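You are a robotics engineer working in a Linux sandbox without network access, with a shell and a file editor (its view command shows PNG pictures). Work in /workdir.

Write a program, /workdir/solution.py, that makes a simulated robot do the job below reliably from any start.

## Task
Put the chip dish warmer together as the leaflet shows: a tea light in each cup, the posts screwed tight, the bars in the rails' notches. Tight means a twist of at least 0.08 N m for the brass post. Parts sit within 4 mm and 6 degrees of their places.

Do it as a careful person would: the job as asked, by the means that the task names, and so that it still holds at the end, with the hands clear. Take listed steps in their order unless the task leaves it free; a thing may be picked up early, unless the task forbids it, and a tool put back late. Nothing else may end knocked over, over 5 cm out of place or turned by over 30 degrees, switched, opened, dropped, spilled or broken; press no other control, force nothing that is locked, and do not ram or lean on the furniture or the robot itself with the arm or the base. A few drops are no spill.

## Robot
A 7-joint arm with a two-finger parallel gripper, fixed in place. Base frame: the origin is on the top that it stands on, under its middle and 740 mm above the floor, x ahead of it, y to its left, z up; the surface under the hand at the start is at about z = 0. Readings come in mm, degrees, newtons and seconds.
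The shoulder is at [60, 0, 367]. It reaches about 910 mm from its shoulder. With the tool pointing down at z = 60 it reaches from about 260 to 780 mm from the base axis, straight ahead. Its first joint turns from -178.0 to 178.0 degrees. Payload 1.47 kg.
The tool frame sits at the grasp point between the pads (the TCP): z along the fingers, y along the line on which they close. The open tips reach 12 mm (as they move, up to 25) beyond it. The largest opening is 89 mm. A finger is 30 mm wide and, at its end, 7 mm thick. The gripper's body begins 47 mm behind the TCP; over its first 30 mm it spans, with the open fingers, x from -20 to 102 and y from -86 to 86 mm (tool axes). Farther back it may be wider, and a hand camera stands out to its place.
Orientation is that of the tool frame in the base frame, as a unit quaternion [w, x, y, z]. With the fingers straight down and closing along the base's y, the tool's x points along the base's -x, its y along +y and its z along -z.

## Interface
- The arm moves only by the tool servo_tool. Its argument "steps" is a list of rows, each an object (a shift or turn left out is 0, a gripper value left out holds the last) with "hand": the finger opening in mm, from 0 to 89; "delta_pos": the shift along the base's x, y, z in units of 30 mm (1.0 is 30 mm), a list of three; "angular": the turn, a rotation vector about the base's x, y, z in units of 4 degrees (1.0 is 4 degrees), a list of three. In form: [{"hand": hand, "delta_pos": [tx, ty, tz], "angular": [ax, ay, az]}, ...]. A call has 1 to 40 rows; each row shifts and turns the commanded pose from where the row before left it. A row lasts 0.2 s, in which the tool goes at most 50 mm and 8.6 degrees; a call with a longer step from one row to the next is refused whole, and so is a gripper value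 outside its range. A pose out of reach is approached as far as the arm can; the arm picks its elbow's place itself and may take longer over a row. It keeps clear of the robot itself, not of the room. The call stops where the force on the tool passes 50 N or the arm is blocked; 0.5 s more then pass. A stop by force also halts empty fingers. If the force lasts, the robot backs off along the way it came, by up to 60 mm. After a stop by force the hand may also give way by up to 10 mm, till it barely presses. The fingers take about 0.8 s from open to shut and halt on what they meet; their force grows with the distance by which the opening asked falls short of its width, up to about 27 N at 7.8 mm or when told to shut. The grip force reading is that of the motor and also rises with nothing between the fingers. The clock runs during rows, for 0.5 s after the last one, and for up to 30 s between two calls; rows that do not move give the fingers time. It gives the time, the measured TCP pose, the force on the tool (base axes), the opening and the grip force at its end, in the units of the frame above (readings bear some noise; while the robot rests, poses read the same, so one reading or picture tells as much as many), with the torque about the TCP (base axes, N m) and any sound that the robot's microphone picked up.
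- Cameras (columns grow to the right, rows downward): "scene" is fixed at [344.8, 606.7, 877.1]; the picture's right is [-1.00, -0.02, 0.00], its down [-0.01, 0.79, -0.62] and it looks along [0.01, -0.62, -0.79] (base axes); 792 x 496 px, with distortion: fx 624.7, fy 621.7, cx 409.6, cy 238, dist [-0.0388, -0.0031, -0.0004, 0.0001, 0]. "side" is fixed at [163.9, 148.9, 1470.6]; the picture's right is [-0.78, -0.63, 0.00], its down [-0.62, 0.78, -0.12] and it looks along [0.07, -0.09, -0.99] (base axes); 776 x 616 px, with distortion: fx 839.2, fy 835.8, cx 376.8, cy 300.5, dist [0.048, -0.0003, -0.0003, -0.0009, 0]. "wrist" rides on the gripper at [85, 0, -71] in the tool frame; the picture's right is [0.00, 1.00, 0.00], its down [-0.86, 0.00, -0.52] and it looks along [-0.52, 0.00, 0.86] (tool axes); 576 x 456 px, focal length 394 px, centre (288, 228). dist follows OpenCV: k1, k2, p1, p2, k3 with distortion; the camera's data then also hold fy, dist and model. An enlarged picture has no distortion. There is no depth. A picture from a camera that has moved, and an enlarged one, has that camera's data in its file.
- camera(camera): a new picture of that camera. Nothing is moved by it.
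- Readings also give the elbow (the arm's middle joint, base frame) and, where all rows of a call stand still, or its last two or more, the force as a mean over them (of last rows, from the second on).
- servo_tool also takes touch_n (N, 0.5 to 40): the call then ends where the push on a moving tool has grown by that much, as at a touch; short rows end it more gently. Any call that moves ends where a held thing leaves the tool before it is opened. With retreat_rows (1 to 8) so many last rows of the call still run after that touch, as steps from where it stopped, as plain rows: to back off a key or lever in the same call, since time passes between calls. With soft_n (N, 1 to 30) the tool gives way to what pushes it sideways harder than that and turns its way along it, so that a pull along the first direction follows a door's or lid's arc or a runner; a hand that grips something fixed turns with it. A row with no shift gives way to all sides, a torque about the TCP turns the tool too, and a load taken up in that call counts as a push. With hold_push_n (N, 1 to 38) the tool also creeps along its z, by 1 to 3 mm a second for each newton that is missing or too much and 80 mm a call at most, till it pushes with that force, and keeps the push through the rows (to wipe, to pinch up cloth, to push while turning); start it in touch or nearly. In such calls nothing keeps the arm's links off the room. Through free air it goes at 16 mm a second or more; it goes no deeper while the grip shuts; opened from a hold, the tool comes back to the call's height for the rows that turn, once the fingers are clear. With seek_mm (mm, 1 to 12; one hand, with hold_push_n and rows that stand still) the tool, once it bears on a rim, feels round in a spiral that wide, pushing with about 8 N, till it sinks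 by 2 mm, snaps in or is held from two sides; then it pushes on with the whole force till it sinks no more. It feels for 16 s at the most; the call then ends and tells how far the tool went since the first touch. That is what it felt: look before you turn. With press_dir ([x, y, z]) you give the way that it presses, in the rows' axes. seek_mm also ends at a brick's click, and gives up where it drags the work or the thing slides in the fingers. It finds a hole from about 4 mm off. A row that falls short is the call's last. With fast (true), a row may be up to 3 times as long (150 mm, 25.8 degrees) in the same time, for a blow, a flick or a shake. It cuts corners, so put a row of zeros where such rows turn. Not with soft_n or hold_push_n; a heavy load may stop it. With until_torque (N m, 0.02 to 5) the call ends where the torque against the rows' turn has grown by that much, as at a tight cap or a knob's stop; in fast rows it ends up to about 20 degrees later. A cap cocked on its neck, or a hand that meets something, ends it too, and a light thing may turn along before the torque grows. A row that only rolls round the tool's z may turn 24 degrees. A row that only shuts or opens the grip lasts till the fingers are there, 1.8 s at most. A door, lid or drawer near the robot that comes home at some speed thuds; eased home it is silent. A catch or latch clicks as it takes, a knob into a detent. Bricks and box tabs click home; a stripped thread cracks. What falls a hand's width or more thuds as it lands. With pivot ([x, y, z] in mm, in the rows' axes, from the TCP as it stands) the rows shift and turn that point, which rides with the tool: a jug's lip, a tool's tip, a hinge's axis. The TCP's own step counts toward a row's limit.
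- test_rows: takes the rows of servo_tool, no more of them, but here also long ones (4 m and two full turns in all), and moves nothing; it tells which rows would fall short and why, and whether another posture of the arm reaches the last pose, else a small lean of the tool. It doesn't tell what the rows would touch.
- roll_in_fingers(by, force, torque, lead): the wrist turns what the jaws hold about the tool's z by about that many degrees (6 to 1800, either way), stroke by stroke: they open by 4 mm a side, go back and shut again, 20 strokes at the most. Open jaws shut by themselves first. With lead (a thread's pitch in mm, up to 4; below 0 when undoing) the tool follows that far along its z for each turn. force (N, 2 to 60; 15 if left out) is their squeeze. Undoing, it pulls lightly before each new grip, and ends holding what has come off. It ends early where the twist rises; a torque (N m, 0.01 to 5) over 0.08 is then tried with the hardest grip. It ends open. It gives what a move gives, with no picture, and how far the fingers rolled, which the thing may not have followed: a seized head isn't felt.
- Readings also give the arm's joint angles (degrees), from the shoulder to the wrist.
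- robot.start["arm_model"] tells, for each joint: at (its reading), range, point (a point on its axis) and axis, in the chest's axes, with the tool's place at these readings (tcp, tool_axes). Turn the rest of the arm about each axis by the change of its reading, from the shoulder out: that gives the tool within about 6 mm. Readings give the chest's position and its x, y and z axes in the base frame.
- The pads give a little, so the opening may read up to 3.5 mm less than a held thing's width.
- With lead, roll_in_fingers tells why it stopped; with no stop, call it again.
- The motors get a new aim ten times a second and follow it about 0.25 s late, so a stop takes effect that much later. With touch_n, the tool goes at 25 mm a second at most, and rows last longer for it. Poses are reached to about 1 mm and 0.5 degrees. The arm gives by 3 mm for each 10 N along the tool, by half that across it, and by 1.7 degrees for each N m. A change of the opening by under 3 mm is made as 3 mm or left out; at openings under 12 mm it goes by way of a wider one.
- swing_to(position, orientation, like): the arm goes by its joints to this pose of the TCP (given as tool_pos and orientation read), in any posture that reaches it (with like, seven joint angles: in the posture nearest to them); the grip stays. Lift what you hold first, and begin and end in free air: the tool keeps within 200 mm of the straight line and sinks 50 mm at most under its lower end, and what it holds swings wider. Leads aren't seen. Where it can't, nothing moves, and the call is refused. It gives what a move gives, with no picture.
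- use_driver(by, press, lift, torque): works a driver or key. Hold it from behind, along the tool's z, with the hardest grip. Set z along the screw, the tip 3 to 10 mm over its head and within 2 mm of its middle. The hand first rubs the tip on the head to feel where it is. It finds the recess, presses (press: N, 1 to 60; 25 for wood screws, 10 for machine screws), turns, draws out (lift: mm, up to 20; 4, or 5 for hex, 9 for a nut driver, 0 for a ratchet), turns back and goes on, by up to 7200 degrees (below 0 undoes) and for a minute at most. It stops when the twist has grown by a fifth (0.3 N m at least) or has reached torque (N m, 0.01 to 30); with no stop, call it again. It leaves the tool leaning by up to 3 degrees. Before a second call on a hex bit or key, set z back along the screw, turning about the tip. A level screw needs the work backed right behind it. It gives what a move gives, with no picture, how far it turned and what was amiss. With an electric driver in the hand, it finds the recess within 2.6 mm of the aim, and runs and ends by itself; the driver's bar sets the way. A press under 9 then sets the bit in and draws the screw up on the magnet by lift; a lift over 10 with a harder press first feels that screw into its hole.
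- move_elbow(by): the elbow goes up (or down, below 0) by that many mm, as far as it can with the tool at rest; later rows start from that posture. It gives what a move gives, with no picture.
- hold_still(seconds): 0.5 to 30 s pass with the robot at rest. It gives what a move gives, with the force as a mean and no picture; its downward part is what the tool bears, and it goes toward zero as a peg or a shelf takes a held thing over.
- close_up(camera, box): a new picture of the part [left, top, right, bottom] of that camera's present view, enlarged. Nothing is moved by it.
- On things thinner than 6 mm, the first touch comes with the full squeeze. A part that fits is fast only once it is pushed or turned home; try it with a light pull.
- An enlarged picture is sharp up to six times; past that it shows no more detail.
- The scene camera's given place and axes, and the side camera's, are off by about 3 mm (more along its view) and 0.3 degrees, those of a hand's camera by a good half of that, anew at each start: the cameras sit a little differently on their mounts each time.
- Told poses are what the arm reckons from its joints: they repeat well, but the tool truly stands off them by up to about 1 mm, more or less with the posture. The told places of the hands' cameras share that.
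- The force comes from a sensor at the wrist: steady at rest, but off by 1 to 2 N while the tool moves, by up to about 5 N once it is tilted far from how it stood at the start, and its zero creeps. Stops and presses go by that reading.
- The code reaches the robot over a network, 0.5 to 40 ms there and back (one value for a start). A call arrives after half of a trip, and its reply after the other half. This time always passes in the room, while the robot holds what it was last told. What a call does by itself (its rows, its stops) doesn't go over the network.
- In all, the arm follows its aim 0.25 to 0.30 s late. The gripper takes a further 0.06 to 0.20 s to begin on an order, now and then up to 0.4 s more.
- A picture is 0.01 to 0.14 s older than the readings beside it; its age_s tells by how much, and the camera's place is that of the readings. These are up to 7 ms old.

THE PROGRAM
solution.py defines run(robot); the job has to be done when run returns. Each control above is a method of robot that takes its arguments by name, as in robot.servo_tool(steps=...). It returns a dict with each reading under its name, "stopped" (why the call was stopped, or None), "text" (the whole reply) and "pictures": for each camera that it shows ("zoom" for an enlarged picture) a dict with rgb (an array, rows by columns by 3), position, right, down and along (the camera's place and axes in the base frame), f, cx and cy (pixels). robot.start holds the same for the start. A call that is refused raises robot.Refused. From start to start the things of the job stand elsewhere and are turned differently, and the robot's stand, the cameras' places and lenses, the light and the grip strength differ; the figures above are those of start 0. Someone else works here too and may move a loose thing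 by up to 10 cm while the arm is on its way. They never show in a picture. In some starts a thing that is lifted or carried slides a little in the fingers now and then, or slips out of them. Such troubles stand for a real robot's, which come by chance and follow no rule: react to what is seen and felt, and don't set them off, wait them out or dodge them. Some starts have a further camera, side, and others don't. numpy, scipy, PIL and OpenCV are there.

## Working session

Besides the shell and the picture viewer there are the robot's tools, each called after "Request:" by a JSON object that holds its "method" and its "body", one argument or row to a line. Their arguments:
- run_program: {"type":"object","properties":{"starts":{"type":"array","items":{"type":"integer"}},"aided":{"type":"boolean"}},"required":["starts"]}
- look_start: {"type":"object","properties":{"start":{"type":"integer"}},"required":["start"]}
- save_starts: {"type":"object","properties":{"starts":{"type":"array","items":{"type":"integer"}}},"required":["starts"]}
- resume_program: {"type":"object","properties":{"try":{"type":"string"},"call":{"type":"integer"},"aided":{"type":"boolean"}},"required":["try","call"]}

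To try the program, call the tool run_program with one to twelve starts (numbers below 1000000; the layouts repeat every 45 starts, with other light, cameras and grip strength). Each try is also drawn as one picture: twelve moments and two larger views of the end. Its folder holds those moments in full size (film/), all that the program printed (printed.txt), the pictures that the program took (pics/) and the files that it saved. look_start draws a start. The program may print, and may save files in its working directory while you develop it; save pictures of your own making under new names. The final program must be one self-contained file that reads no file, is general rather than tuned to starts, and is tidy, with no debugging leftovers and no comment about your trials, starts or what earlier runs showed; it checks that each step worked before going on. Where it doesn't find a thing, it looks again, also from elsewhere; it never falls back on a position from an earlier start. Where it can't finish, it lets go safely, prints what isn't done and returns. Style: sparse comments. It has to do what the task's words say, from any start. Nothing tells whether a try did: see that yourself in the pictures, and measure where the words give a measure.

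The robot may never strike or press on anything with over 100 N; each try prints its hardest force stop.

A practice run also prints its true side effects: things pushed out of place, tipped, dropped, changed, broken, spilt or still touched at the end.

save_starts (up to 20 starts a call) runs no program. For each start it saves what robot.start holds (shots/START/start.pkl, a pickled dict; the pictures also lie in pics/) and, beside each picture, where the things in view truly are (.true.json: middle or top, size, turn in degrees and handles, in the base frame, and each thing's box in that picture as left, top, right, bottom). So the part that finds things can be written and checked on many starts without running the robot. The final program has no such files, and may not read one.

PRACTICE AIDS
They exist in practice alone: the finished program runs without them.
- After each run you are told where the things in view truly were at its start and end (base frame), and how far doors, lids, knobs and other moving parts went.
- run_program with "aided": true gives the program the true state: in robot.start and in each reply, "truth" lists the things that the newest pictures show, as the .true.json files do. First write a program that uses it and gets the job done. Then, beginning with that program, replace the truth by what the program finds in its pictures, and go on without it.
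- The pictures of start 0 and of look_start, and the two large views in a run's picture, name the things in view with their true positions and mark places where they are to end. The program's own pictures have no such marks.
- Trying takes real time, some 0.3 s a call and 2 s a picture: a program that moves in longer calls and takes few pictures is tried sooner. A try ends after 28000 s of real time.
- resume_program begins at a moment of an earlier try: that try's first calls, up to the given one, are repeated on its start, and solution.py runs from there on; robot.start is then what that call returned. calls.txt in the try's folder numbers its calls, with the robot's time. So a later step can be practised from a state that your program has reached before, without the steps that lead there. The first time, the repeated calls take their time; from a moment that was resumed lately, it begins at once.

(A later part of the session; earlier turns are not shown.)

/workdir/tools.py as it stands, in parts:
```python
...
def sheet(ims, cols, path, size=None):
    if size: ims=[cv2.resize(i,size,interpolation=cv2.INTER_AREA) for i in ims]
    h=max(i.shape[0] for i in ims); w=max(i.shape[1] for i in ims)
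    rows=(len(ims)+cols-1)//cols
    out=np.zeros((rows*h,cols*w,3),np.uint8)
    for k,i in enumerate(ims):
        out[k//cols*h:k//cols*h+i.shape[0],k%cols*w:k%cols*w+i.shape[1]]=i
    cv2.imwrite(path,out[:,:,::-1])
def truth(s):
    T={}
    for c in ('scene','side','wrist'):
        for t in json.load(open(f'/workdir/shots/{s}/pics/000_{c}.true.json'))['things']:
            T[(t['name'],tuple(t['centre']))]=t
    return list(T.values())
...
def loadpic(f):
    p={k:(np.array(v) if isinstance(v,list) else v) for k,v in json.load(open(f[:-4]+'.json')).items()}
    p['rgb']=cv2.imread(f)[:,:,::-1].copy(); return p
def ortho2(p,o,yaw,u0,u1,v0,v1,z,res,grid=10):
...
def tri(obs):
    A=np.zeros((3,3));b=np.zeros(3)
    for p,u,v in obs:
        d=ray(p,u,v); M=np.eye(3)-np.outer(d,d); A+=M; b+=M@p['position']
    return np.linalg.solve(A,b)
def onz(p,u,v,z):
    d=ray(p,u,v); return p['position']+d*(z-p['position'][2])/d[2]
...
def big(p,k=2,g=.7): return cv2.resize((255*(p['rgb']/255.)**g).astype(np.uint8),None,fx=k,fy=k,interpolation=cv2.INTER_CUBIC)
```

```bash
cd /workdir && for f in src/*.py; do echo "#### $f"; cat $f; done; cat t1.py; ls runs
```

```text
#### src/a_geom.py
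"""Assembles the chip dish warmer: cups, tea lights, posts, rails, bars."""
import math

import cv2
import numpy as np
from scipy.spatial.transform import Rotation

X, Y, Z = np.eye(3)
TABLE_TOP, BOARD_TOP, PLATE_TOP = 0.0, 10.0, 24.0
SHOULDER = np.array([60.0, 0.0, 0.0])


# ---------------------------------------------------------------- geometry

def unit(v):
    return v / np.maximum(np.linalg.norm(v, axis=-1, keepdims=True), 1e-9)


def wrap(degrees, period=360.0):
    return (degrees + period / 2) % period - period / 2


def turn(axis, degrees):
    return Rotation.from_rotvec(np.radians(degrees) * np.asarray(axis, float)).as_matrix()


def turn_between(a, b):
    """The least rotation that takes direction a to direction b."""
    return turn(unit(np.cross(a, b)), angle_between(a, b))


def angle_between(a, b):
    return math.degrees(math.atan2(np.linalg.norm(np.cross(a, b)), np.dot(a, b)))


def heading(v):
    return math.degrees(math.atan2(v[1], v[0]))


class Pose:
    def __init__(self, p=(0, 0, 0), R=np.eye(3)):
        self.p, self.R = np.array(p, float), np.array(R, float)

    def __mul__(self, other):
        return Pose(self(other.p), self.R @ other.R)

    def __call__(self, points):
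        return np.asarray(points, float) @ self.R.T + self.p

    def local(self, points):
        return (np.asarray(points, float) - self.p) @ self.R

    def inv(self):
        return Pose(-self.p @ self.R, self.R.T)

    def shifted(self, by):
        return Pose(self.p + by, self.R)

    def gap(self, other):
        """Distance in mm and in degrees."""
        twist = Rotation.from_matrix(self.R @ other.R.T).magnitude()
        return np.linalg.norm(self.p - other.p), math.degrees(twist)


def flat(x, y, z, yaw=0.0):
    return Pose((x, y, z), turn(Z, yaw))
#### src/b_shapes.py


# ---------------------------------------------------------------- shapes

def circle(radius, z, x=0.0, y=0.0, n=32):
    a = np.linspace(0, 2 * np.pi, n, endpoint=False)
    return np.stack([x + radius * np.cos(a), y + radius * np.sin(a), np.full(n, float(z))], 1)


def rectangle(x0, x1, y0, y1, z):
    return np.array([(x0, y0, z), (x1, y0, z), (x1, y1, z), (x0, y1, z)], float)


class Box:
    def __init__(self, x0, x1, y0, y1, z0, z1):
        self.low, self.high = np.array([x0, y0, z0], float), np.array([x1, y1, z1], float)
        self.corners = np.vstack([rectangle(x0, x1, y0, y1, z) for z in (z0, z1)])

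    def distance(self, points):
        q = np.maximum(self.low - points, points - self.high)
        return np.linalg.norm(np.maximum(q, 0), axis=-1) + np.minimum(q.max(-1), 0)

    def skin(self, step):
        axes = [np.linspace(a, b, int((b - a) / step) + 2) for a, b in zip(self.low, self.high)]
        grid = np.stack(np.meshgrid(*axes), -1).reshape(-1, 3)
        return grid[self.distance(grid) > -1e-6]


class Cylinder:
    def __init__(self, radius, z0, z1, x=0.0, y=0.0, chamfer=0.0, taper=0.0):
        self.radius, self.z0, self.z1, self.x, self.y = radius, z0, z1, x, y
        rings = [(radius, z0), (radius, z1 - taper)] + [(radius - chamfer, z1)] * (taper > 0)
        self.corners = np.vstack([circle(r, z, x, y) for r, z in rings])

    def distance(self, points):
        side = np.hypot(points[..., 0] - self.x, points[..., 1] - self.y) - self.radius
        end = np.maximum(self.z0 - points[..., 2], points[..., 2] - self.z1)
        return np.hypot(np.maximum(side, 0), np.maximum(end, 0)) + np.minimum(np.maximum(side, end), 0)

    def skin(self, step):
        heights = np.linspace(self.z0, self.z1, int((self.z1 - self.z0) / step) + 2)
        n = max(8, int(2 * np.pi * self.radius / step))
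        return np.vstack([circle(self.radius, z, self.x, self.y, n) for z in heights])


class Shape:
    """Convex solids, the hulls that make up the coloured outline, and flat marks that face up."""

    def __init__(self, name, colour, solids, hulls=None, marks=()):
        self.name, self.colour, self.solids, self.marks = name, colour, solids, list(marks)
        self.hulls = [s.corners for s in solids] if hulls is None else hulls
        self.corners = np.vstack([s.corners for s in solids])
        self.radius = np.linalg.norm(self.corners, axis=1).max()

    def distance(self, points):
        return np.min([s.distance(points) for s in self.solids], axis=0)

    def skin(self, step):
        return np.vstack([s.skin(step) for s in self.solids])


def tip_depth(width):
    """How far the finger tips reach beyond the TCP; the fingers swing on 55 mm links."""
    return math.sqrt(55.0 ** 2 - (width / 2 - 9) ** 2) - 30.1
#### src/d_vision.py


# ---------------------------------------------------------------- vision

def ramp(value, low, high):
    return np.clip((value - low) / (high - low), 0, 1)


def cross2(a, b):
    return a[..., 0] * b[..., 1] - a[..., 1] * b[..., 0]


def sample(image, uv):
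    uv = np.asarray(uv, np.float32)
    return cv2.remap(image, uv[..., 0], uv[..., 1], cv2.INTER_LINEAR, borderMode=cv2.BORDER_REPLICATE)


def fill_hull(image, uv, value):
    hull = cv2.convexHull(np.round(np.clip(uv, -4000, 4000) * 16).astype(np.int32))
    cv2.fillConvexPoly(image, hull, value, shift=4)


class View:
    """One picture with its camera. `tone` holds log brightness, log red/green and log green/blue."""

    def __init__(self, picture, shift=(0, 0, 0), white=(0.08, 0.11)):
        axes = np.column_stack([picture[k] for k in ("right", "down", "along")])
        self.camera = Pose(np.add(picture["position"], shift), Rotation.from_matrix(axes).as_matrix())
        self.focal = np.array([picture["f"], picture.get("fy", picture["f"])], float)
        self.centre = np.array([picture["cx"], picture["cy"]], float) - 0.5
        self.dist = picture.get("dist")
        logs = np.log(cv2.GaussianBlur(picture["rgb"].astype(np.float32), (0, 0), 0.8) + 6)
        self.tone = np.dstack([logs.mean(2), logs[..., 0] - logs[..., 1] - white[0],
                               logs[..., 1] - logs[..., 2] - white[1]]).astype(np.float32)
        self.open = np.zeros(logs.shape[:2], np.float32)
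        self.open[2:-2, 2:-2] = 1
        self.colours = {}

    def project(self, points):
        c = self.camera.local(points)
        xy = c[..., :2] / np.maximum(c[..., 2:], 5.0)
        if self.dist is not None:
            r2 = np.minimum((xy ** 2).sum(-1, keepdims=True), 1.5)
            xy = xy * (1 + r2 * (self.dist[0] + r2 * self.dist[1]))
        return xy * self.focal + self.centre

    def hide(self, shape, pose, margin=2):
        mask = np.zeros(self.open.shape, np.uint8)
        for solid in shape.solids:
            fill_hull(mask, self.project(pose(solid.corners)), 1)
        self.open = self.open * (1 - cv2.dilate(mask, np.ones((2 * margin + 1,) * 2, np.uint8)))

    def sees(self, points):
        return sample(self.open, self.project(points)[None])[0] > 0.99

    def colour(self, name):
        """How much each pixel looks like the named material, from 0 to 1."""
        if name not in self.colours:
            self.colours[name] = COLOURS[name](*np.moveaxis(self.tone, 2, 0)).astype(np.float32)
        return self.colours[name]


COLOURS = {
    "red": lambda light, a, b: ramp(a - b, 0.05, 0.3) * ramp(a, 0.15, 0.3),
    "brass": lambda light, a, b: ramp(b - 0.3 * a, 0.42, 0.65),
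    "grey": lambda light, a, b: ramp(a + 0.5 * b, 0.28, 0.18) * ramp(a, -0.12, -0.06),
    "wood": lambda light, a, b: ramp(a, 0.05, 0.15) * ramp(b, 0.08, 0.2),
}


def outline(shape, pose, view, step):
    """Points on the visible edges, their outward normals in the picture and which lie on the silhouette."""
    marks = shape.marks if pose.local(view.camera.p)[2] > 0 else []
    loops = []
    for corners in shape.hulls + marks:
        points = pose(corners)
        uv = view.project(points)
        order = cv2.convexHull(uv.astype(np.float32), returnPoints=False).ravel()
        loops.append((points[order], uv[order]))
    found = []
    for i, (points, uv) in enumerate(loops):
        side = np.roll(uv, -1, 0) - uv
        along = np.roll(points, -1, 0) - points
        ends = np.concatenate([[0], np.cumsum(np.linalg.norm(along, axis=1))])
        at = np.arange(step / 2, ends[-1], step)
        k = np.searchsorted(ends, at, side="right") - 1
        spots = points[k] + along[k] * ((at - ends[k]) / (ends[k + 1] - ends[k]))[:, None]
        normals = unit(side[k])[:, ::-1] * [1, -1]
        keep = view.sees(spots)
        if i < len(shape.hulls):
            beyond = view.project(spots) + normals
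            for j, (_, other) in enumerate(loops[:len(shape.hulls)]):
                if j != i:
                    keep &= (cross2(np.roll(other, -1, 0) - other, beyond[:, None] - other) < 0).any(1)
        found.append((spots[keep], normals[keep], np.full(keep.sum(), i < len(shape.hulls))))
    return [np.concatenate(column) for column in zip(*found)]


def edge_offsets(shape, pose, view, reach):
    """For each outline point: how it moves with the pose, how far off the picture's edge is (mm), and its strength."""
    spots, normals, outer = outline(shape, pose, view, np.clip(shape.radius / 25, 1.2, 4))
    if len(spots) == 0:
        return np.zeros((0, 6)), np.zeros(0), np.zeros(0)
    c = view.camera.local(spots)
    scale = view.focal[0] / c[:, 2]
    span = int(np.clip(2 * reach * np.median(scale), 3, 40))
    steps = np.arange(-span - 3, span + 4)
    uv = view.project(spots)[:, None] + normals[:, None] * steps[:, None]
    tone, member = sample(view.tone, uv), sample(view.colour(shape.colour), uv)
    jump = np.linalg.norm((tone[:, 4:-2] - tone[:, 2:-4]) * [1.0, 2.0, 1.5], axis=2)
    leaving = np.clip(member[:, :-6] + member[:, 1:-5] - member[:, 5:-1] - member[:, 6:], 0, 2) / 2
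    strength = jump / (jump + 0.2) * np.where(outer[:, None], 0.3 + 0.7 * leaving, 0.6)
    strength *= sample(view.open, uv[:, 3:-3])
    steps = steps[3:-3]
    width = np.maximum(reach * scale, 1.2)[:, None]
    k = np.clip((strength * np.exp(-0.5 * (steps / width) ** 2)).argmax(1), 1, len(steps) - 2)
    rows = np.arange(len(k))
    for _ in range(2):
        k = np.clip(k + np.argmax([jump[rows, k + d] for d in (-1, 0, 1)], axis=0) - 1, 1, len(steps) - 2)
    before, peak, after = (jump[rows, k + d] for d in (-1, 0, 1))
    fine = np.clip((after - before) / np.maximum(2 * (2 * peak - before - after), 1e-6), -0.5, 0.5)
    push = np.column_stack([normals, -(normals * c[:, :2]).sum(1) / c[:, 2]]) @ view.camera.R.T
    return np.hstack([push, np.cross(spots - pose.p, push)]), (steps[k] + fine) / scale, strength[rows, k]


def fit(shape, start, views, slack, frame=np.eye(3), reach=4.0):
    """Pulls the shape's outline onto the edges in the views. `slack` says how far the pose may stray
    from `start` along and about the axes of `frame` (mm, degrees). Returns the pose and its score."""
    axes = np.kron(np.eye(2), frame)
    prior = axes @ np.diag(1 / (np.array(slack, float) * np.repeat([1, np.pi / 180], 3)) ** 2) @ axes.T
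    pose = start
    for width in np.geomspace(reach, 0.5, 8):
        J, offset, strength = map(np.concatenate, zip(*[edge_offsets(shape, pose, v, width) for v in views]))
        if len(offset) < 12:
            return start, 0.0
        strayed = np.concatenate([pose.p - start.p, Rotation.from_matrix(pose.R @ start.R.T).as_rotvec()])
        step = np.zeros(6)
        for spread in (width, width / 2, width / 3):
            weight = strength / (1 + ((offset - J @ step) / max(spread, 0.25)) ** 2) ** 2 / max(width, 1.0) ** 2
            step = np.linalg.solve(J.T * weight @ J + prior, J.T * weight @ offset - prior @ strayed)
        pose = Pose(pose.p + step[:3], Rotation.from_rotvec(step[3:]).as_matrix() @ pose.R)
    return pose, float(np.mean(strength * np.exp(-0.5 * ((offset - J @ step) / 0.6) ** 2)))
exec(open('src/a_geom.py').read())
from tools import *
import sys
def logs(rgb):
    l=np.log(cv2.GaussianBlur(rgb.astype(np.float32),(0,0),.8)+6)
    return np.dstack([l.mean(2),l[...,0]-l[...,1],l[...,1]-l[...,2]])
out={};ims=[]
for s in range(50):
    p=load(s)['pictures']['scene']
    im=ortho(p,-200,800,-600,600,24,2.5)
    F=logs(im); wood=np.clip((F[...,1]+F[...,2]-.55)/.3,0,1)*(F[...,1]>.2); dark=np.clip((np.log(110)-F[...,0])/.3,0,1)*np.clip((.6-F[...,1]-F[...,2])/.3,0,1)*(F[...,1]>-.05)*(im.sum(2)>0)
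    best=(-9,)
    U,V=np.meshgrid(np.arange(-64,65)*2.5,np.arange(64,-65,-1)*2.5)
    for yaw in range(0,180,2):
        c,sn=np.cos(np.radians(yaw)),np.sin(np.radians(yaw)); u=c*U+sn*V; v=-sn*U+c*V
        d=np.maximum(abs(u)-125,abs(v)-75); i=(d<0).astype(np.float32); o=((d>2)&(d<16)).astype(np.float32)
        sc=cv2.filter2D(dark.astype(np.float32),-1,i/i.sum())*cv2.filter2D(wood.astype(np.float32),-1,o/o.sum())
        k=np.unravel_index(sc.argmax(),sc.shape)
        if sc[k]>best[0]: best=(float(sc[k]),-200+k[1]*2.5,600-k[0]*2.5,yaw)
    sc,x,y,yaw=best
    if np.dot(turn(Z,yaw)[:2,1],np.array([60-x,-y]))<0: yaw-=180
    out[s]=(x,y,yaw)
    P=flat(x,y,24,yaw)
    def med(pts,pic=p):
        uv=proj(pic,pts).round().astype(int); return np.median(logs(pic['rgb'])[uv[:,1],uv[:,0]],0)
    g=np.mgrid[-100:100:10,-50:50:10,0:1].reshape(3,-1).T
    pl=med(P(g)); w=med(P(g*[.5,1,1]+[250,0,-14])); gr=med(P(g*[.3,.3,1]+[200,220,-24]))
    print(s,round(sc,2),x,y,yaw,'plate',pl.round(2),'wood',(w-pl).round(2),'green',(gr-pl).round(2)) if s<50 else 0
pickle.dump(out,open('plates.pkl','wb'))
002_start1
005_start0
006_start13
007_start0
008_start0
009_start21
010_start40
011_start25
012_start25
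```

View /workdir/start0/pics/000_scene.png

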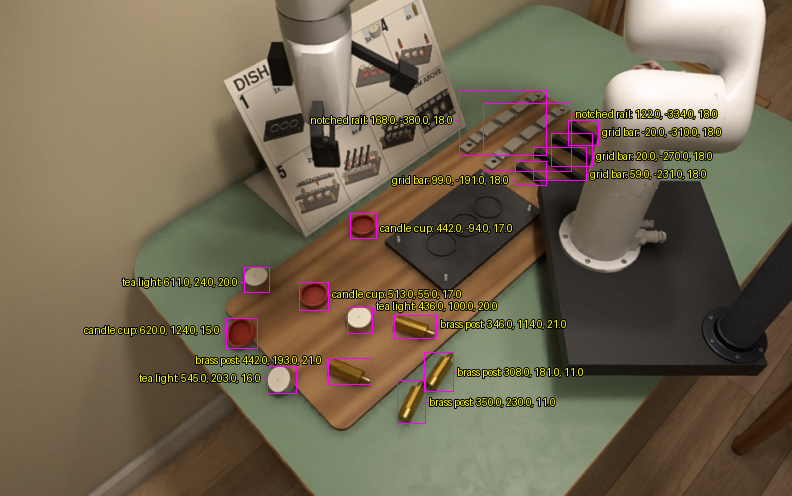

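```bash
cd /workdir && ls runs/008_start0 runs/008_start0/pics && cat runs/008_start0/printed.txt | head -50; python3 -c "
from tools import *
for t in truth(0): print(t)
"
```

```text
runs/008_start0:
calls.txt
film
film.png
pics
printed.txt
solution.py

runs/008_start0/pics:
000_scene.json
000_scene.png
000_side.json
000_side.png
000_wrist.json
000_wrist.png
003_wrist.json
003_wrist.png
005_wrist.json
005_wrist.png
008_wrist.json
008_wrist.png
010_wrist.json
010_wrist.png
013_wrist.json
013_wrist.png
014_zoom.json
014_zoom.png
016_wrist.json
016_wrist.png
017_zoom.json
017_zoom.png
019_wrist.json
019_wrist.png
020_zoom.json
020_zoom.png
023_wrist.json
023_wrist.png
024_zoom.json
024_zoom.png
026_wrist.json
026_wrist.png
027_zoom.json
027_zoom.png
029_wrist.json
029_wrist.png
030_zoom.json
030_zoom.png
032_wrist.json
032_wrist.png
033_zoom.json
033_zoom.png
036_wrist.json
036_wrist.png
037_zoom.json
037_zoom.png
039_wrist.json
039_wrist.png
040_zoom.json
040_zoom.png
042_wrist.json
042_wrist.png
043_zoom.json
043_zoom.png
045_wrist.json
045_wrist.png
046_zoom.json
046_zoom.png
049_wrist.json
049_wrist.png
050_zoom.json
050_zoom.png
052_wrist.json
052_wrist.png
053_zoom.json
053_zoom.png
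[400  20 300] t 1.8 [399.7, 19.9, 299.8] F [-0.2, 0.0, -0.1] T [0.0, -0.03, 0.0] w 88.8 0.1 [65.7, -42.3, -53.8, 142.3, -35.5, 70.1, -100.8] None []
[ 290.  -113.   173.3] t 3.5 [289.7, -112.9, 173.1] F [-2.2, -1.4, -0.1] T [0.19, -0.27, -0.19] w 88.8 0.1 [58.6, -52.2, -90.0, 142.3, -37.6, 79.1, -130.4] None []
[229.9 -52.9 169.3] t 5.0 [230.4, -52.8, 169.0] F [0.0, 0.1, 0.1] T [0.0, 0.0, 0.0] w 88.8 0.0 [17.3, -70.1, -55.5, 181.0, -55.9, 69.7, -116.8] None []
[ 249.  -104.   175.6] t 7.8 [248.3, -97.7, 176.1] F [0.4, 0.0, 0.4] T [0.0, 0.05, -0.01] w 88.8 0.0 [56.0, -115.8, -72.8, 166.0, -80.0, 128.7, -175.6] None ['out of reach, approached as far as the arm can:row 11 (row 11: joint 2, 7 at its end (1 is at the shoulder); short by 5.0 mm and 8.0 degrees)']
[281.  -72.  175.6] t 12.6 [282.1, -73.1, 176.1] F [-0.7, -0.1, -0.7] T [0.02, -0.12, 0.0] w 88.8 0.0 [32.2, -89.8, -77.2, 171.1, -73.7, 82.6, -21.3] None []
[381.  120.2 116.3] t 16.7 [381.0, 120.3, 116.3] F [0.3, -1.0, 0.9] T [0.14, -0.04, -0.08] w 88.8 0.0 [125.9, -91.2, -92.3, 119.8, -65.8, 106.0, -121.2] None []
[310.9 107.8 116.3] t 18.3 [310.7, 107.0, 116.9] F [-0.4, 0.1, -0.4] T [-0.01, -0.06, -0.01] w 88.8 0.0 [88.4, -92.3, -94.1, 169.3, -103.7, 87.5, -112.4] None []
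[339.8 149.1 116.3] t 21.1 [339.8, 149.7, 115.6] F [0.6, 0.1, 0.3] T [-0.01, 0.09, -0.01] w 88.8 0.2 [120.5, -96.4, -88.3, 149.8, -93.9, 106.1, -10.2] None []
[548.6  55.  112.3] t 23.9 [548.0, 55.3, 112.3] F [-0.4, -0.8, 0.6] T [0.1, -0.08, -0.05] w 88.8 0.0 [138.6, -95.0, -86.7, 80.6, -74.3, 115.8, -135.7] None []
[477.3  55.  112.3] t 25.5 [477.6, 54.3, 112.9] F [-0.2, 0.4, -0.2] T [-0.05, -0.04, -0.01] w 88.8 0.1 [101.3, -95.7, -91.6, 140.5, -103.9, 88.9, -118.5] None []
[400.3 100.  115.3] t 26.5 [400.5, 99.9, 115.0] F [0.0, 0.6, -0.7] T [-0.08, -0.02, -0.01] w 88.8 0.0 [99.9, -95.5, -92.3, 153.3, -104.3, 90.8, -107.0] None []
[471.6 100.  115.3] t 28.0 [472.1, 100.1, 115.2] F [-0.7, -1.2, 0.9] T [0.15, -0.14, -0.08] w 88.8 0.1 [131.2, -94.4, -89.5, 100.7, -68.3, 109.8, -123.5] None []
[354.8 -54.8 115.3] t 30.2 [353.9, -55.0, 114.9] F [0.5, 0.4, -0.2] T [-0.07, 0.09, -0.02] w 88.8 0.0 [66.4, -92.5, -92.1, 162.6, -102.6, 92.6, -86.5] None []
[239.8 -62.8 115.3] t 31.4 [265.1, -61.5, 115.3] F [0.8, 0.3, 0.0] T [-0.04, 0.11, -0.02] w 88.8 0.1 [34.2, -89.6, -94.9, 180.7, -104.9, 87.8, -99.8] None ["out of reach, approached as far as the arm can:row 3 (row 3: the arm would meet the robot's body; short by 25.0 mm and 0.0 degrees)"]
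[ 210.1 -295.1  115.3] t 33.2 [210.1, -294.5, 115.6] F [-1.8, -1.3, -0.1] T [0.17, -0.24, -0.16] w 88.8 0.1 [48.1, -85.2, -93.5, 123.2, -69.0, 109.0, -141.8] None []
[ 165.7 -250.7  118. ] t 34.8 [165.6, -250.2, 118.6] F [0.3, 0.2, 0.0] T [-0.03, 0.05, 0.0] w 88.8 0.0 [-0.2, -92.8, -92.4, 165.3, -95.9, 87.9, -150.1] None []
[ 125.1 -300.1  115.3] t 36.4 [124.8, -300.7, 114.6] F [-2.0, -1.5, -0.2] T [0.2, -0.24, -0.18] w 88.8 0.0 [33.5, -82.6, -93.8, 130.0, -71.8, 109.8, -150.2] None []
[ 113.2 -261.8  120. ] t 39.3 [113.2, -262.4, 120.6] F [0.0, 0.1, -0.2] T [-0.02, 0.01, 0.0] w 88.8 0.1 [-6.4, -84.8, -89.7, 162.3, -88.3, 85.0, -69.1] None []
{'name': 'candle cup', 'centre': [620.0, 124.0, 15.0], 'size': [46.0, 46.0, 14.0], 'yaw': -32.0, 'tilt': 24, 'foot_top_z': [-3.0, 33.0], 'box': [349, 212, 389, 246]}
{'name': 'tea light', 'centre': [545.0, 203.0, 16.0], 'size': [38.0, 38.0, 19.0], 'yaw': 112.0, 'tilt': 26, 'foot_top_z': [-3.0, 36.0], 'box': [428, 154, 468, 191]}
{'name': 'candle cup', 'centre': [513.0, 55.0, 17.0], 'size': [46.0, 46.0, 14.0], 'yaw': -83.0, 'tilt': 0, 'foot_top_z': [10.0, 24.0], 'box': [293, 122, 337, 167]}
{'name': 'tea light', 'centre': [436.0, 100.0, 20.0], 'size': [38.0, 38.0, 19.0], 'yaw': 110.0, 'tilt': 0, 'foot_top_z': [10.0, 29.0], 'box': [345, 46, 388, 91]}
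{'name': 'candle cup', 'centre': [442.0, -94.0, 17.0], 'size': [46.0, 46.0, 14.0], 'yaw': -171.0, 'tilt': 0, 'foot_top_z': [10.0, 24.0], 'box': [139, 49, 190, 101]}
{'name': 'tea light', 'centre': [611.0, 24.0, 20.0], 'size': [38.0, 38.0, 19.0], 'yaw': -27.0, 'tilt': 0, 'foot_top_z': [10.0, 29.0], 'box': [271, 208, 303, 243]}
{'name': 'notched rail', 'centre': [168.0, -380.0, 18.0], 'size': [250.0, 22.0, 16.0], 'yaw': -135.0, 'tilt': 0, 'foot_top_z': [10.0, 26.0]}
{'name': 'notched rail', 'centre': [122.0, -334.0, 18.0], 'size': [250.0, 22.0, 16.0], 'yaw': -135.0, 'tilt': 0, 'foot_top_z': [10.0, 26.0]}
{'name': 'grid bar', 'centre': [99.0, -191.0, 18.0], 'size': [18.0, 154.0, 16.0], 'yaw': -135.0, 'tilt': 0, 'foot_top_z': [10.0, 26.0]}
{'name': 'grid bar', 'centre': [59.0, -231.0, 18.0], 'size': [18.0, 154.0, 16.0], 'yaw': -135.0, 'tilt': 0, 'foot_top_z': [10.0, 26.0]}
{'name': 'grid bar', 'centre': [20.0, -270.0, 18.0], 'size': [18.0, 154.0, 16.0], 'yaw': -135.0, 'tilt': 0, 'foot_top_z': [10.0, 26.0]}
{'name': 'grid bar', 'centre': [-20.0, -310.0, 18.0], 'size': [18.0, 154.0, 16.0], 'yaw': -135.0, 'tilt': 0, 'foot_top_z': [10.0, 26.0]}
{'name': 'brass post', 'centre': [442.0, 193.0, 21.0], 'size': [22.0, 22.0, 65.0], 'yaw': -131.0, 'tilt': 90, 'foot_top_z': [10.0, 32.0], 'box': [432, 41, 485, 112]}
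{'name': 'brass post', 'centre': [308.0, 181.0, 11.0], 'size': [22.0, 22.0, 65.0], 'yaw': 149.0, 'tilt': 90, 'foot_top_z': [-3.0, 24.0]}
{'name': 'brass post', 'centre': [350.0, 230.0, 11.0], 'size': [22.0, 22.0, 65.0], 'yaw': 156.0, 'tilt': 90, 'foot_top_z': [-3.0, 24.0]}
{'name': 'brass post', 'centre': [346.0, 114.0, 21.0], 'size': [22.0, 22.0, 65.0], 'yaw': 80.0, 'tilt': 90, 'foot_top_z': [10.0, 32.0]}
```

```bash
cd /workdir && python3 -c "
from tools import *
ims=[big(loadpic('runs/008_start0/pics/%s.png'%n),1,.7) for n in ('043_zoom','046_zoom','050_zoom','053_zoom','037_zoom','040_zoom')]
sheet(ims,3,'v/a.png')
ims=[big(loadpic('runs/008_start0/pics/%s.png'%n),1,.7) for n in ('014_zoom','017_zoom','020_zoom','024_zoom','027_zoom','030_zoom')]
sheet(ims,3,'v/b.png')
"
```

```text
(no output)
```

View /workdir/v/a.png

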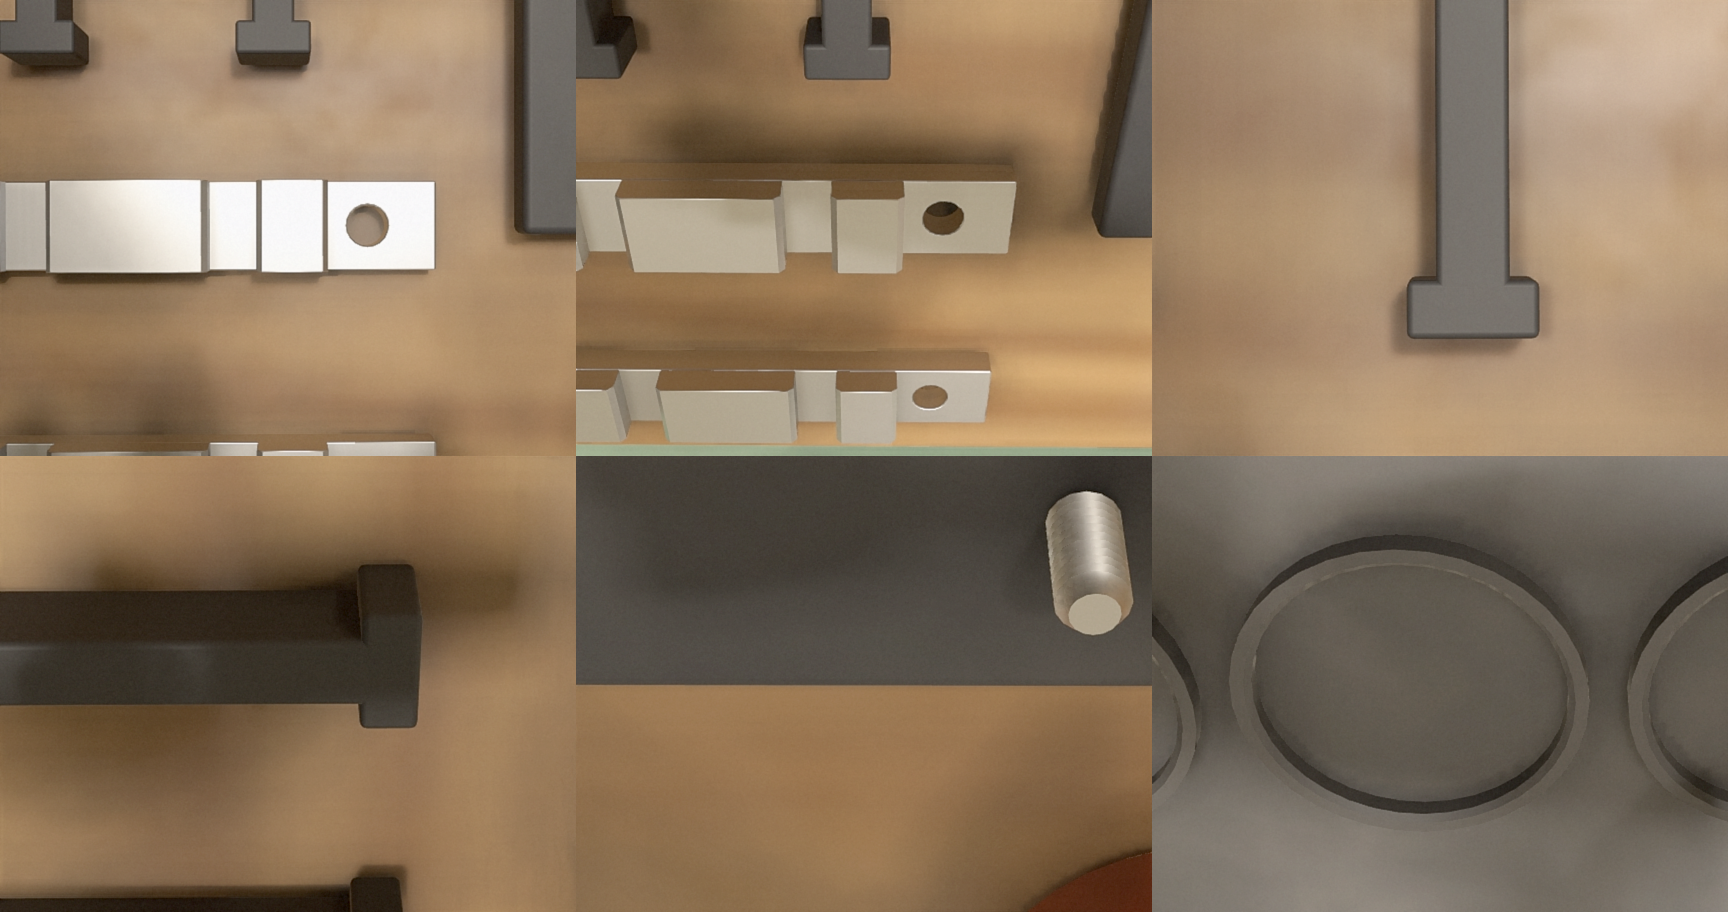

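View /workdir/v/b.png

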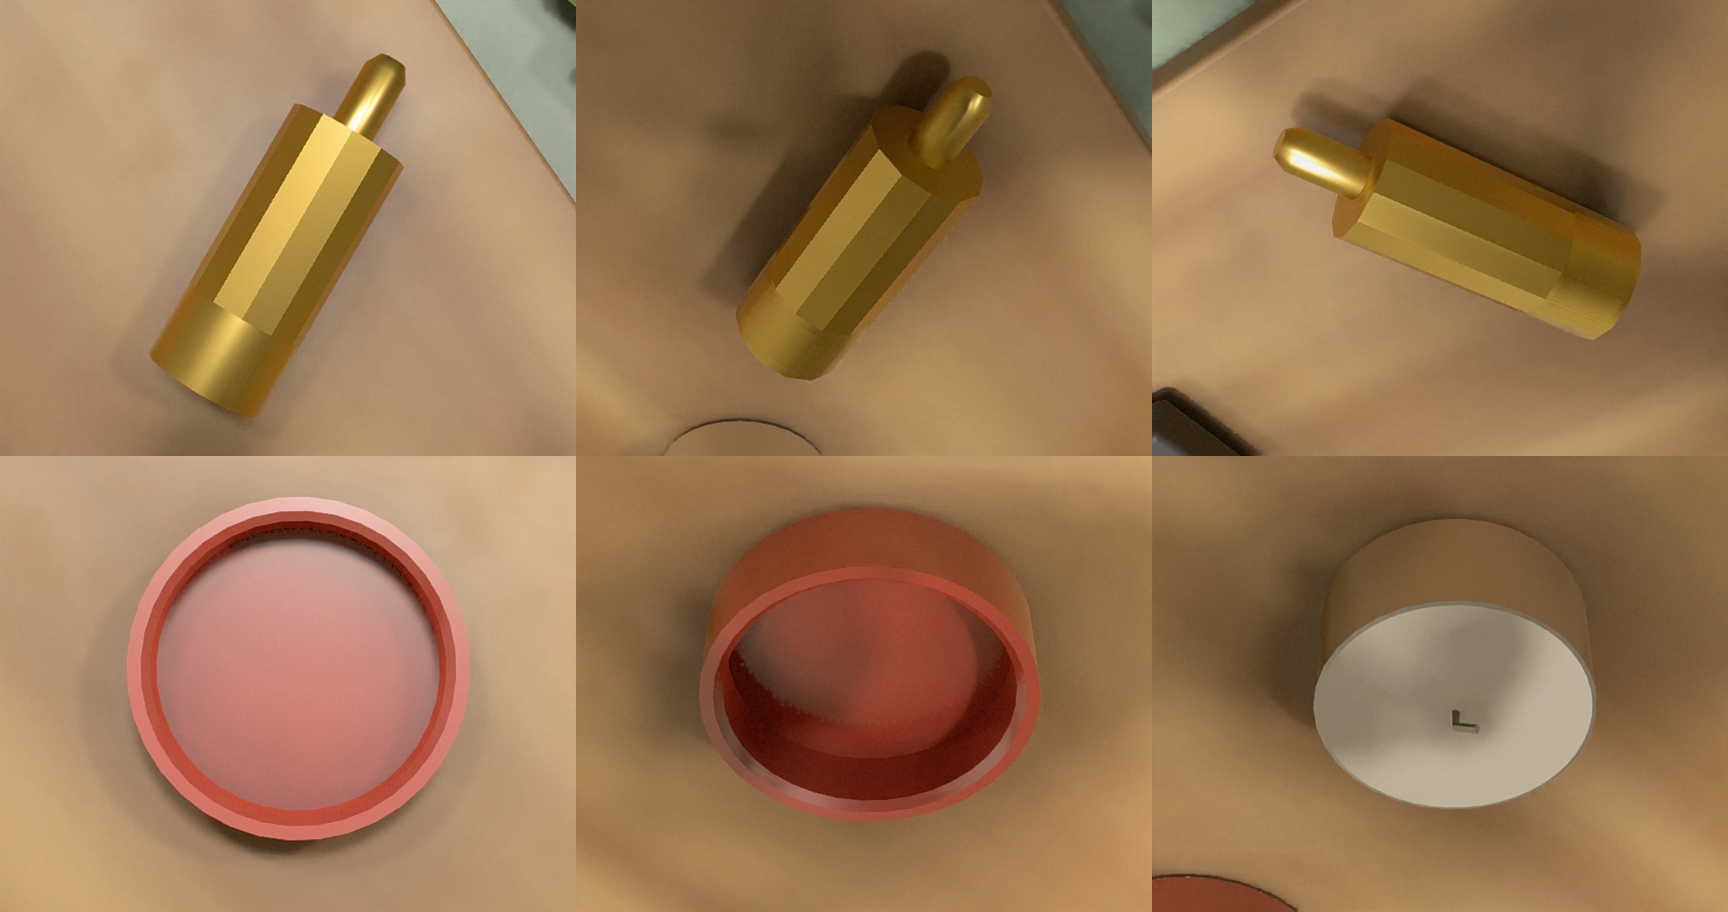

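```bash
cd /workdir && python3 -c "
from tools import *
L=lambda n: loadpic('runs/008_start0/pics/%s.png'%n)
p=L('043_zoom'); q=L('046_zoom'); w=L('042_wrist'); w2=L('045_wrist')
c,s=np.cos(np.radians(45)),np.sin(np.radians(45))
def loc(P): d=P-[122,-334,0]; return np.round([c*d[0]+s*d[1],-s*d[0]+c*d[1],d[2]],2)
print('hole',loc(tri([(p,367,225),(q,943-576,218)])))
print('corner',loc(tri([(p,436,182),(q,1017-576,182)])),loc(tri([(p,436,269),(q,1007-576,253)])))
print('tooth',loc(tri([(p,323,179),(q,903-576,198)])),loc(tri([(p,323,271),(q,897-576,273)])),loc(tri([(p,262,179),(q,837-576,198)])))
print('tooth2',loc(tri([(p,201,179),(q,778-576,198)])),loc(tri([(p,50,180),(q,622-576,198)])))
for u in (436,388,346,328,256,209,47): print(u,loc(onz(p,u,225,18)))
for u in (323,262,201,50): print(u,loc(onz(p,u,225,26)))
a=ortho2(w,(122,-334),45,-130,130,-30,30,18,.16); b=ortho2(w,(122,-334),45,-130,130,-30,30,26,.16)
sheet([a,b],1,'v/a.png')
p=L('050_zoom')
for uv in ((255,310),(387,310),(285,100),(356,100),(320,338),(270,280)): print(uv,loc(onz(p,*uv,26)))
"
```

```text
hole [109.01   1.72  16.86]
corner [126.04  12.36  16.83] [126.02  -9.21  16.66]
tooth [98.22 12.73 24.42] [97.8  -9.17 24.95] [83.37 12.72 24.58]
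tooth2 [69.34 12.7  24.74] [33.45 12.44 24.8 ]
436 [125.94   1.72  18.  ]
388 [114.11   1.72  18.  ]
346 [103.76   1.73  18.  ]
328 [99.33  1.73 18.  ]
256 [81.61  1.74 18.  ]
209 [70.05  1.75 18.  ]
47 [30.26  1.77 18.  ]
323 [97.76  1.77 26.  ]
262 [83.34  1.78 26.  ]
201 [68.94  1.79 26.  ]
50 [33.32  1.81 26.  ]
(255, 310) [21.44 46.54 26.  ]
(387, 310) [39.28 46.49 26.  ]
(285, 100) [25.57 74.92 26.  ]
(356, 100) [35.17 74.89 26.  ]
(320, 338) [30.22 42.73 26.  ]
(270, 280) [23.48 50.59 26.  ]
```

View /workdir/v/a.png

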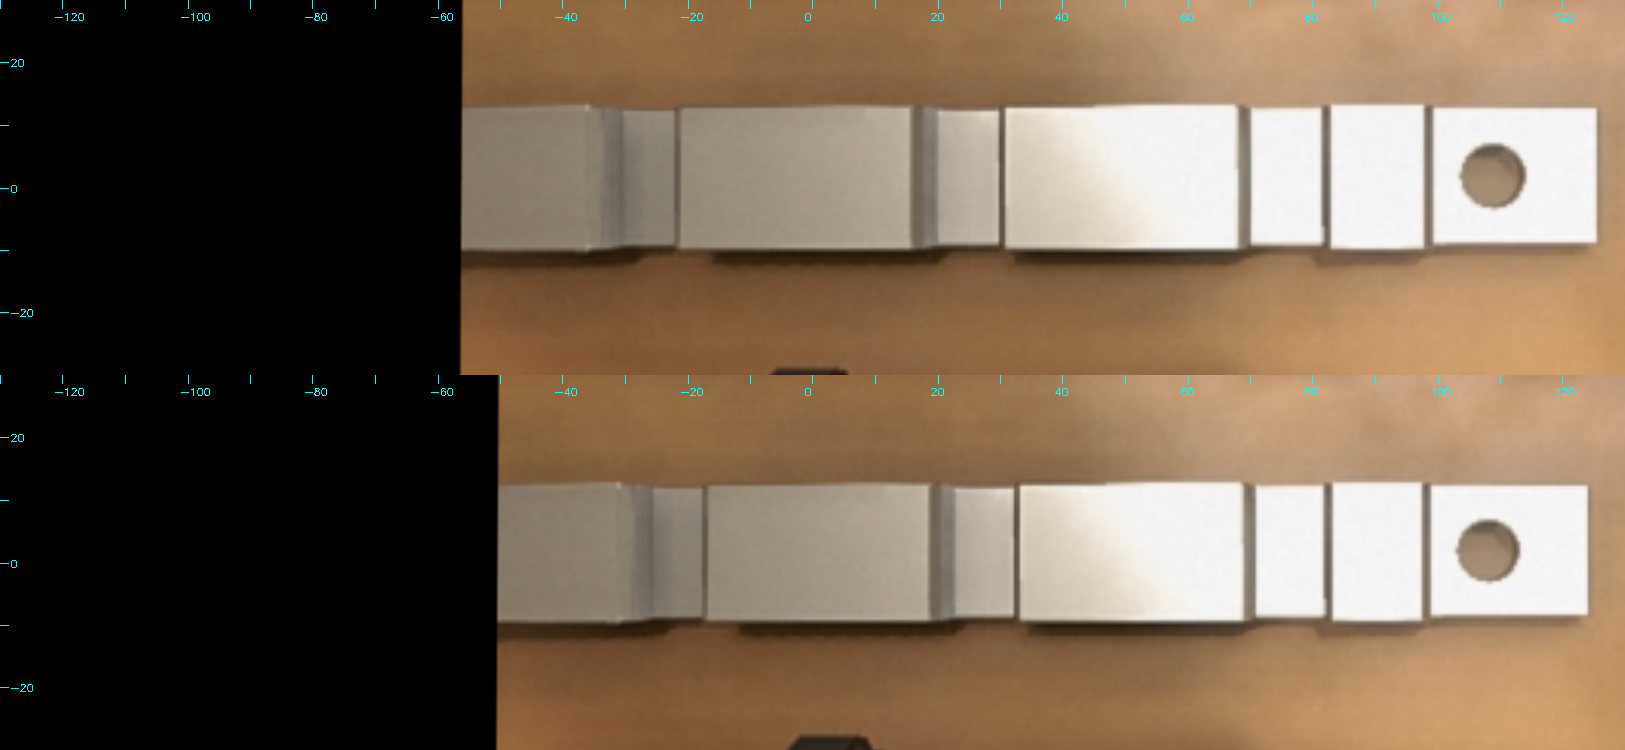

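```bash
cd /workdir && python3 -c "
from tools import *
L=lambda n: loadpic('runs/008_start0/pics/%s.png'%n)
sheet([big(L(n),1.5,.6) for n in ('003_wrist','005_wrist','008_wrist','010_wrist')],2,'v/a.png')
"
```

```text
(no output)
```

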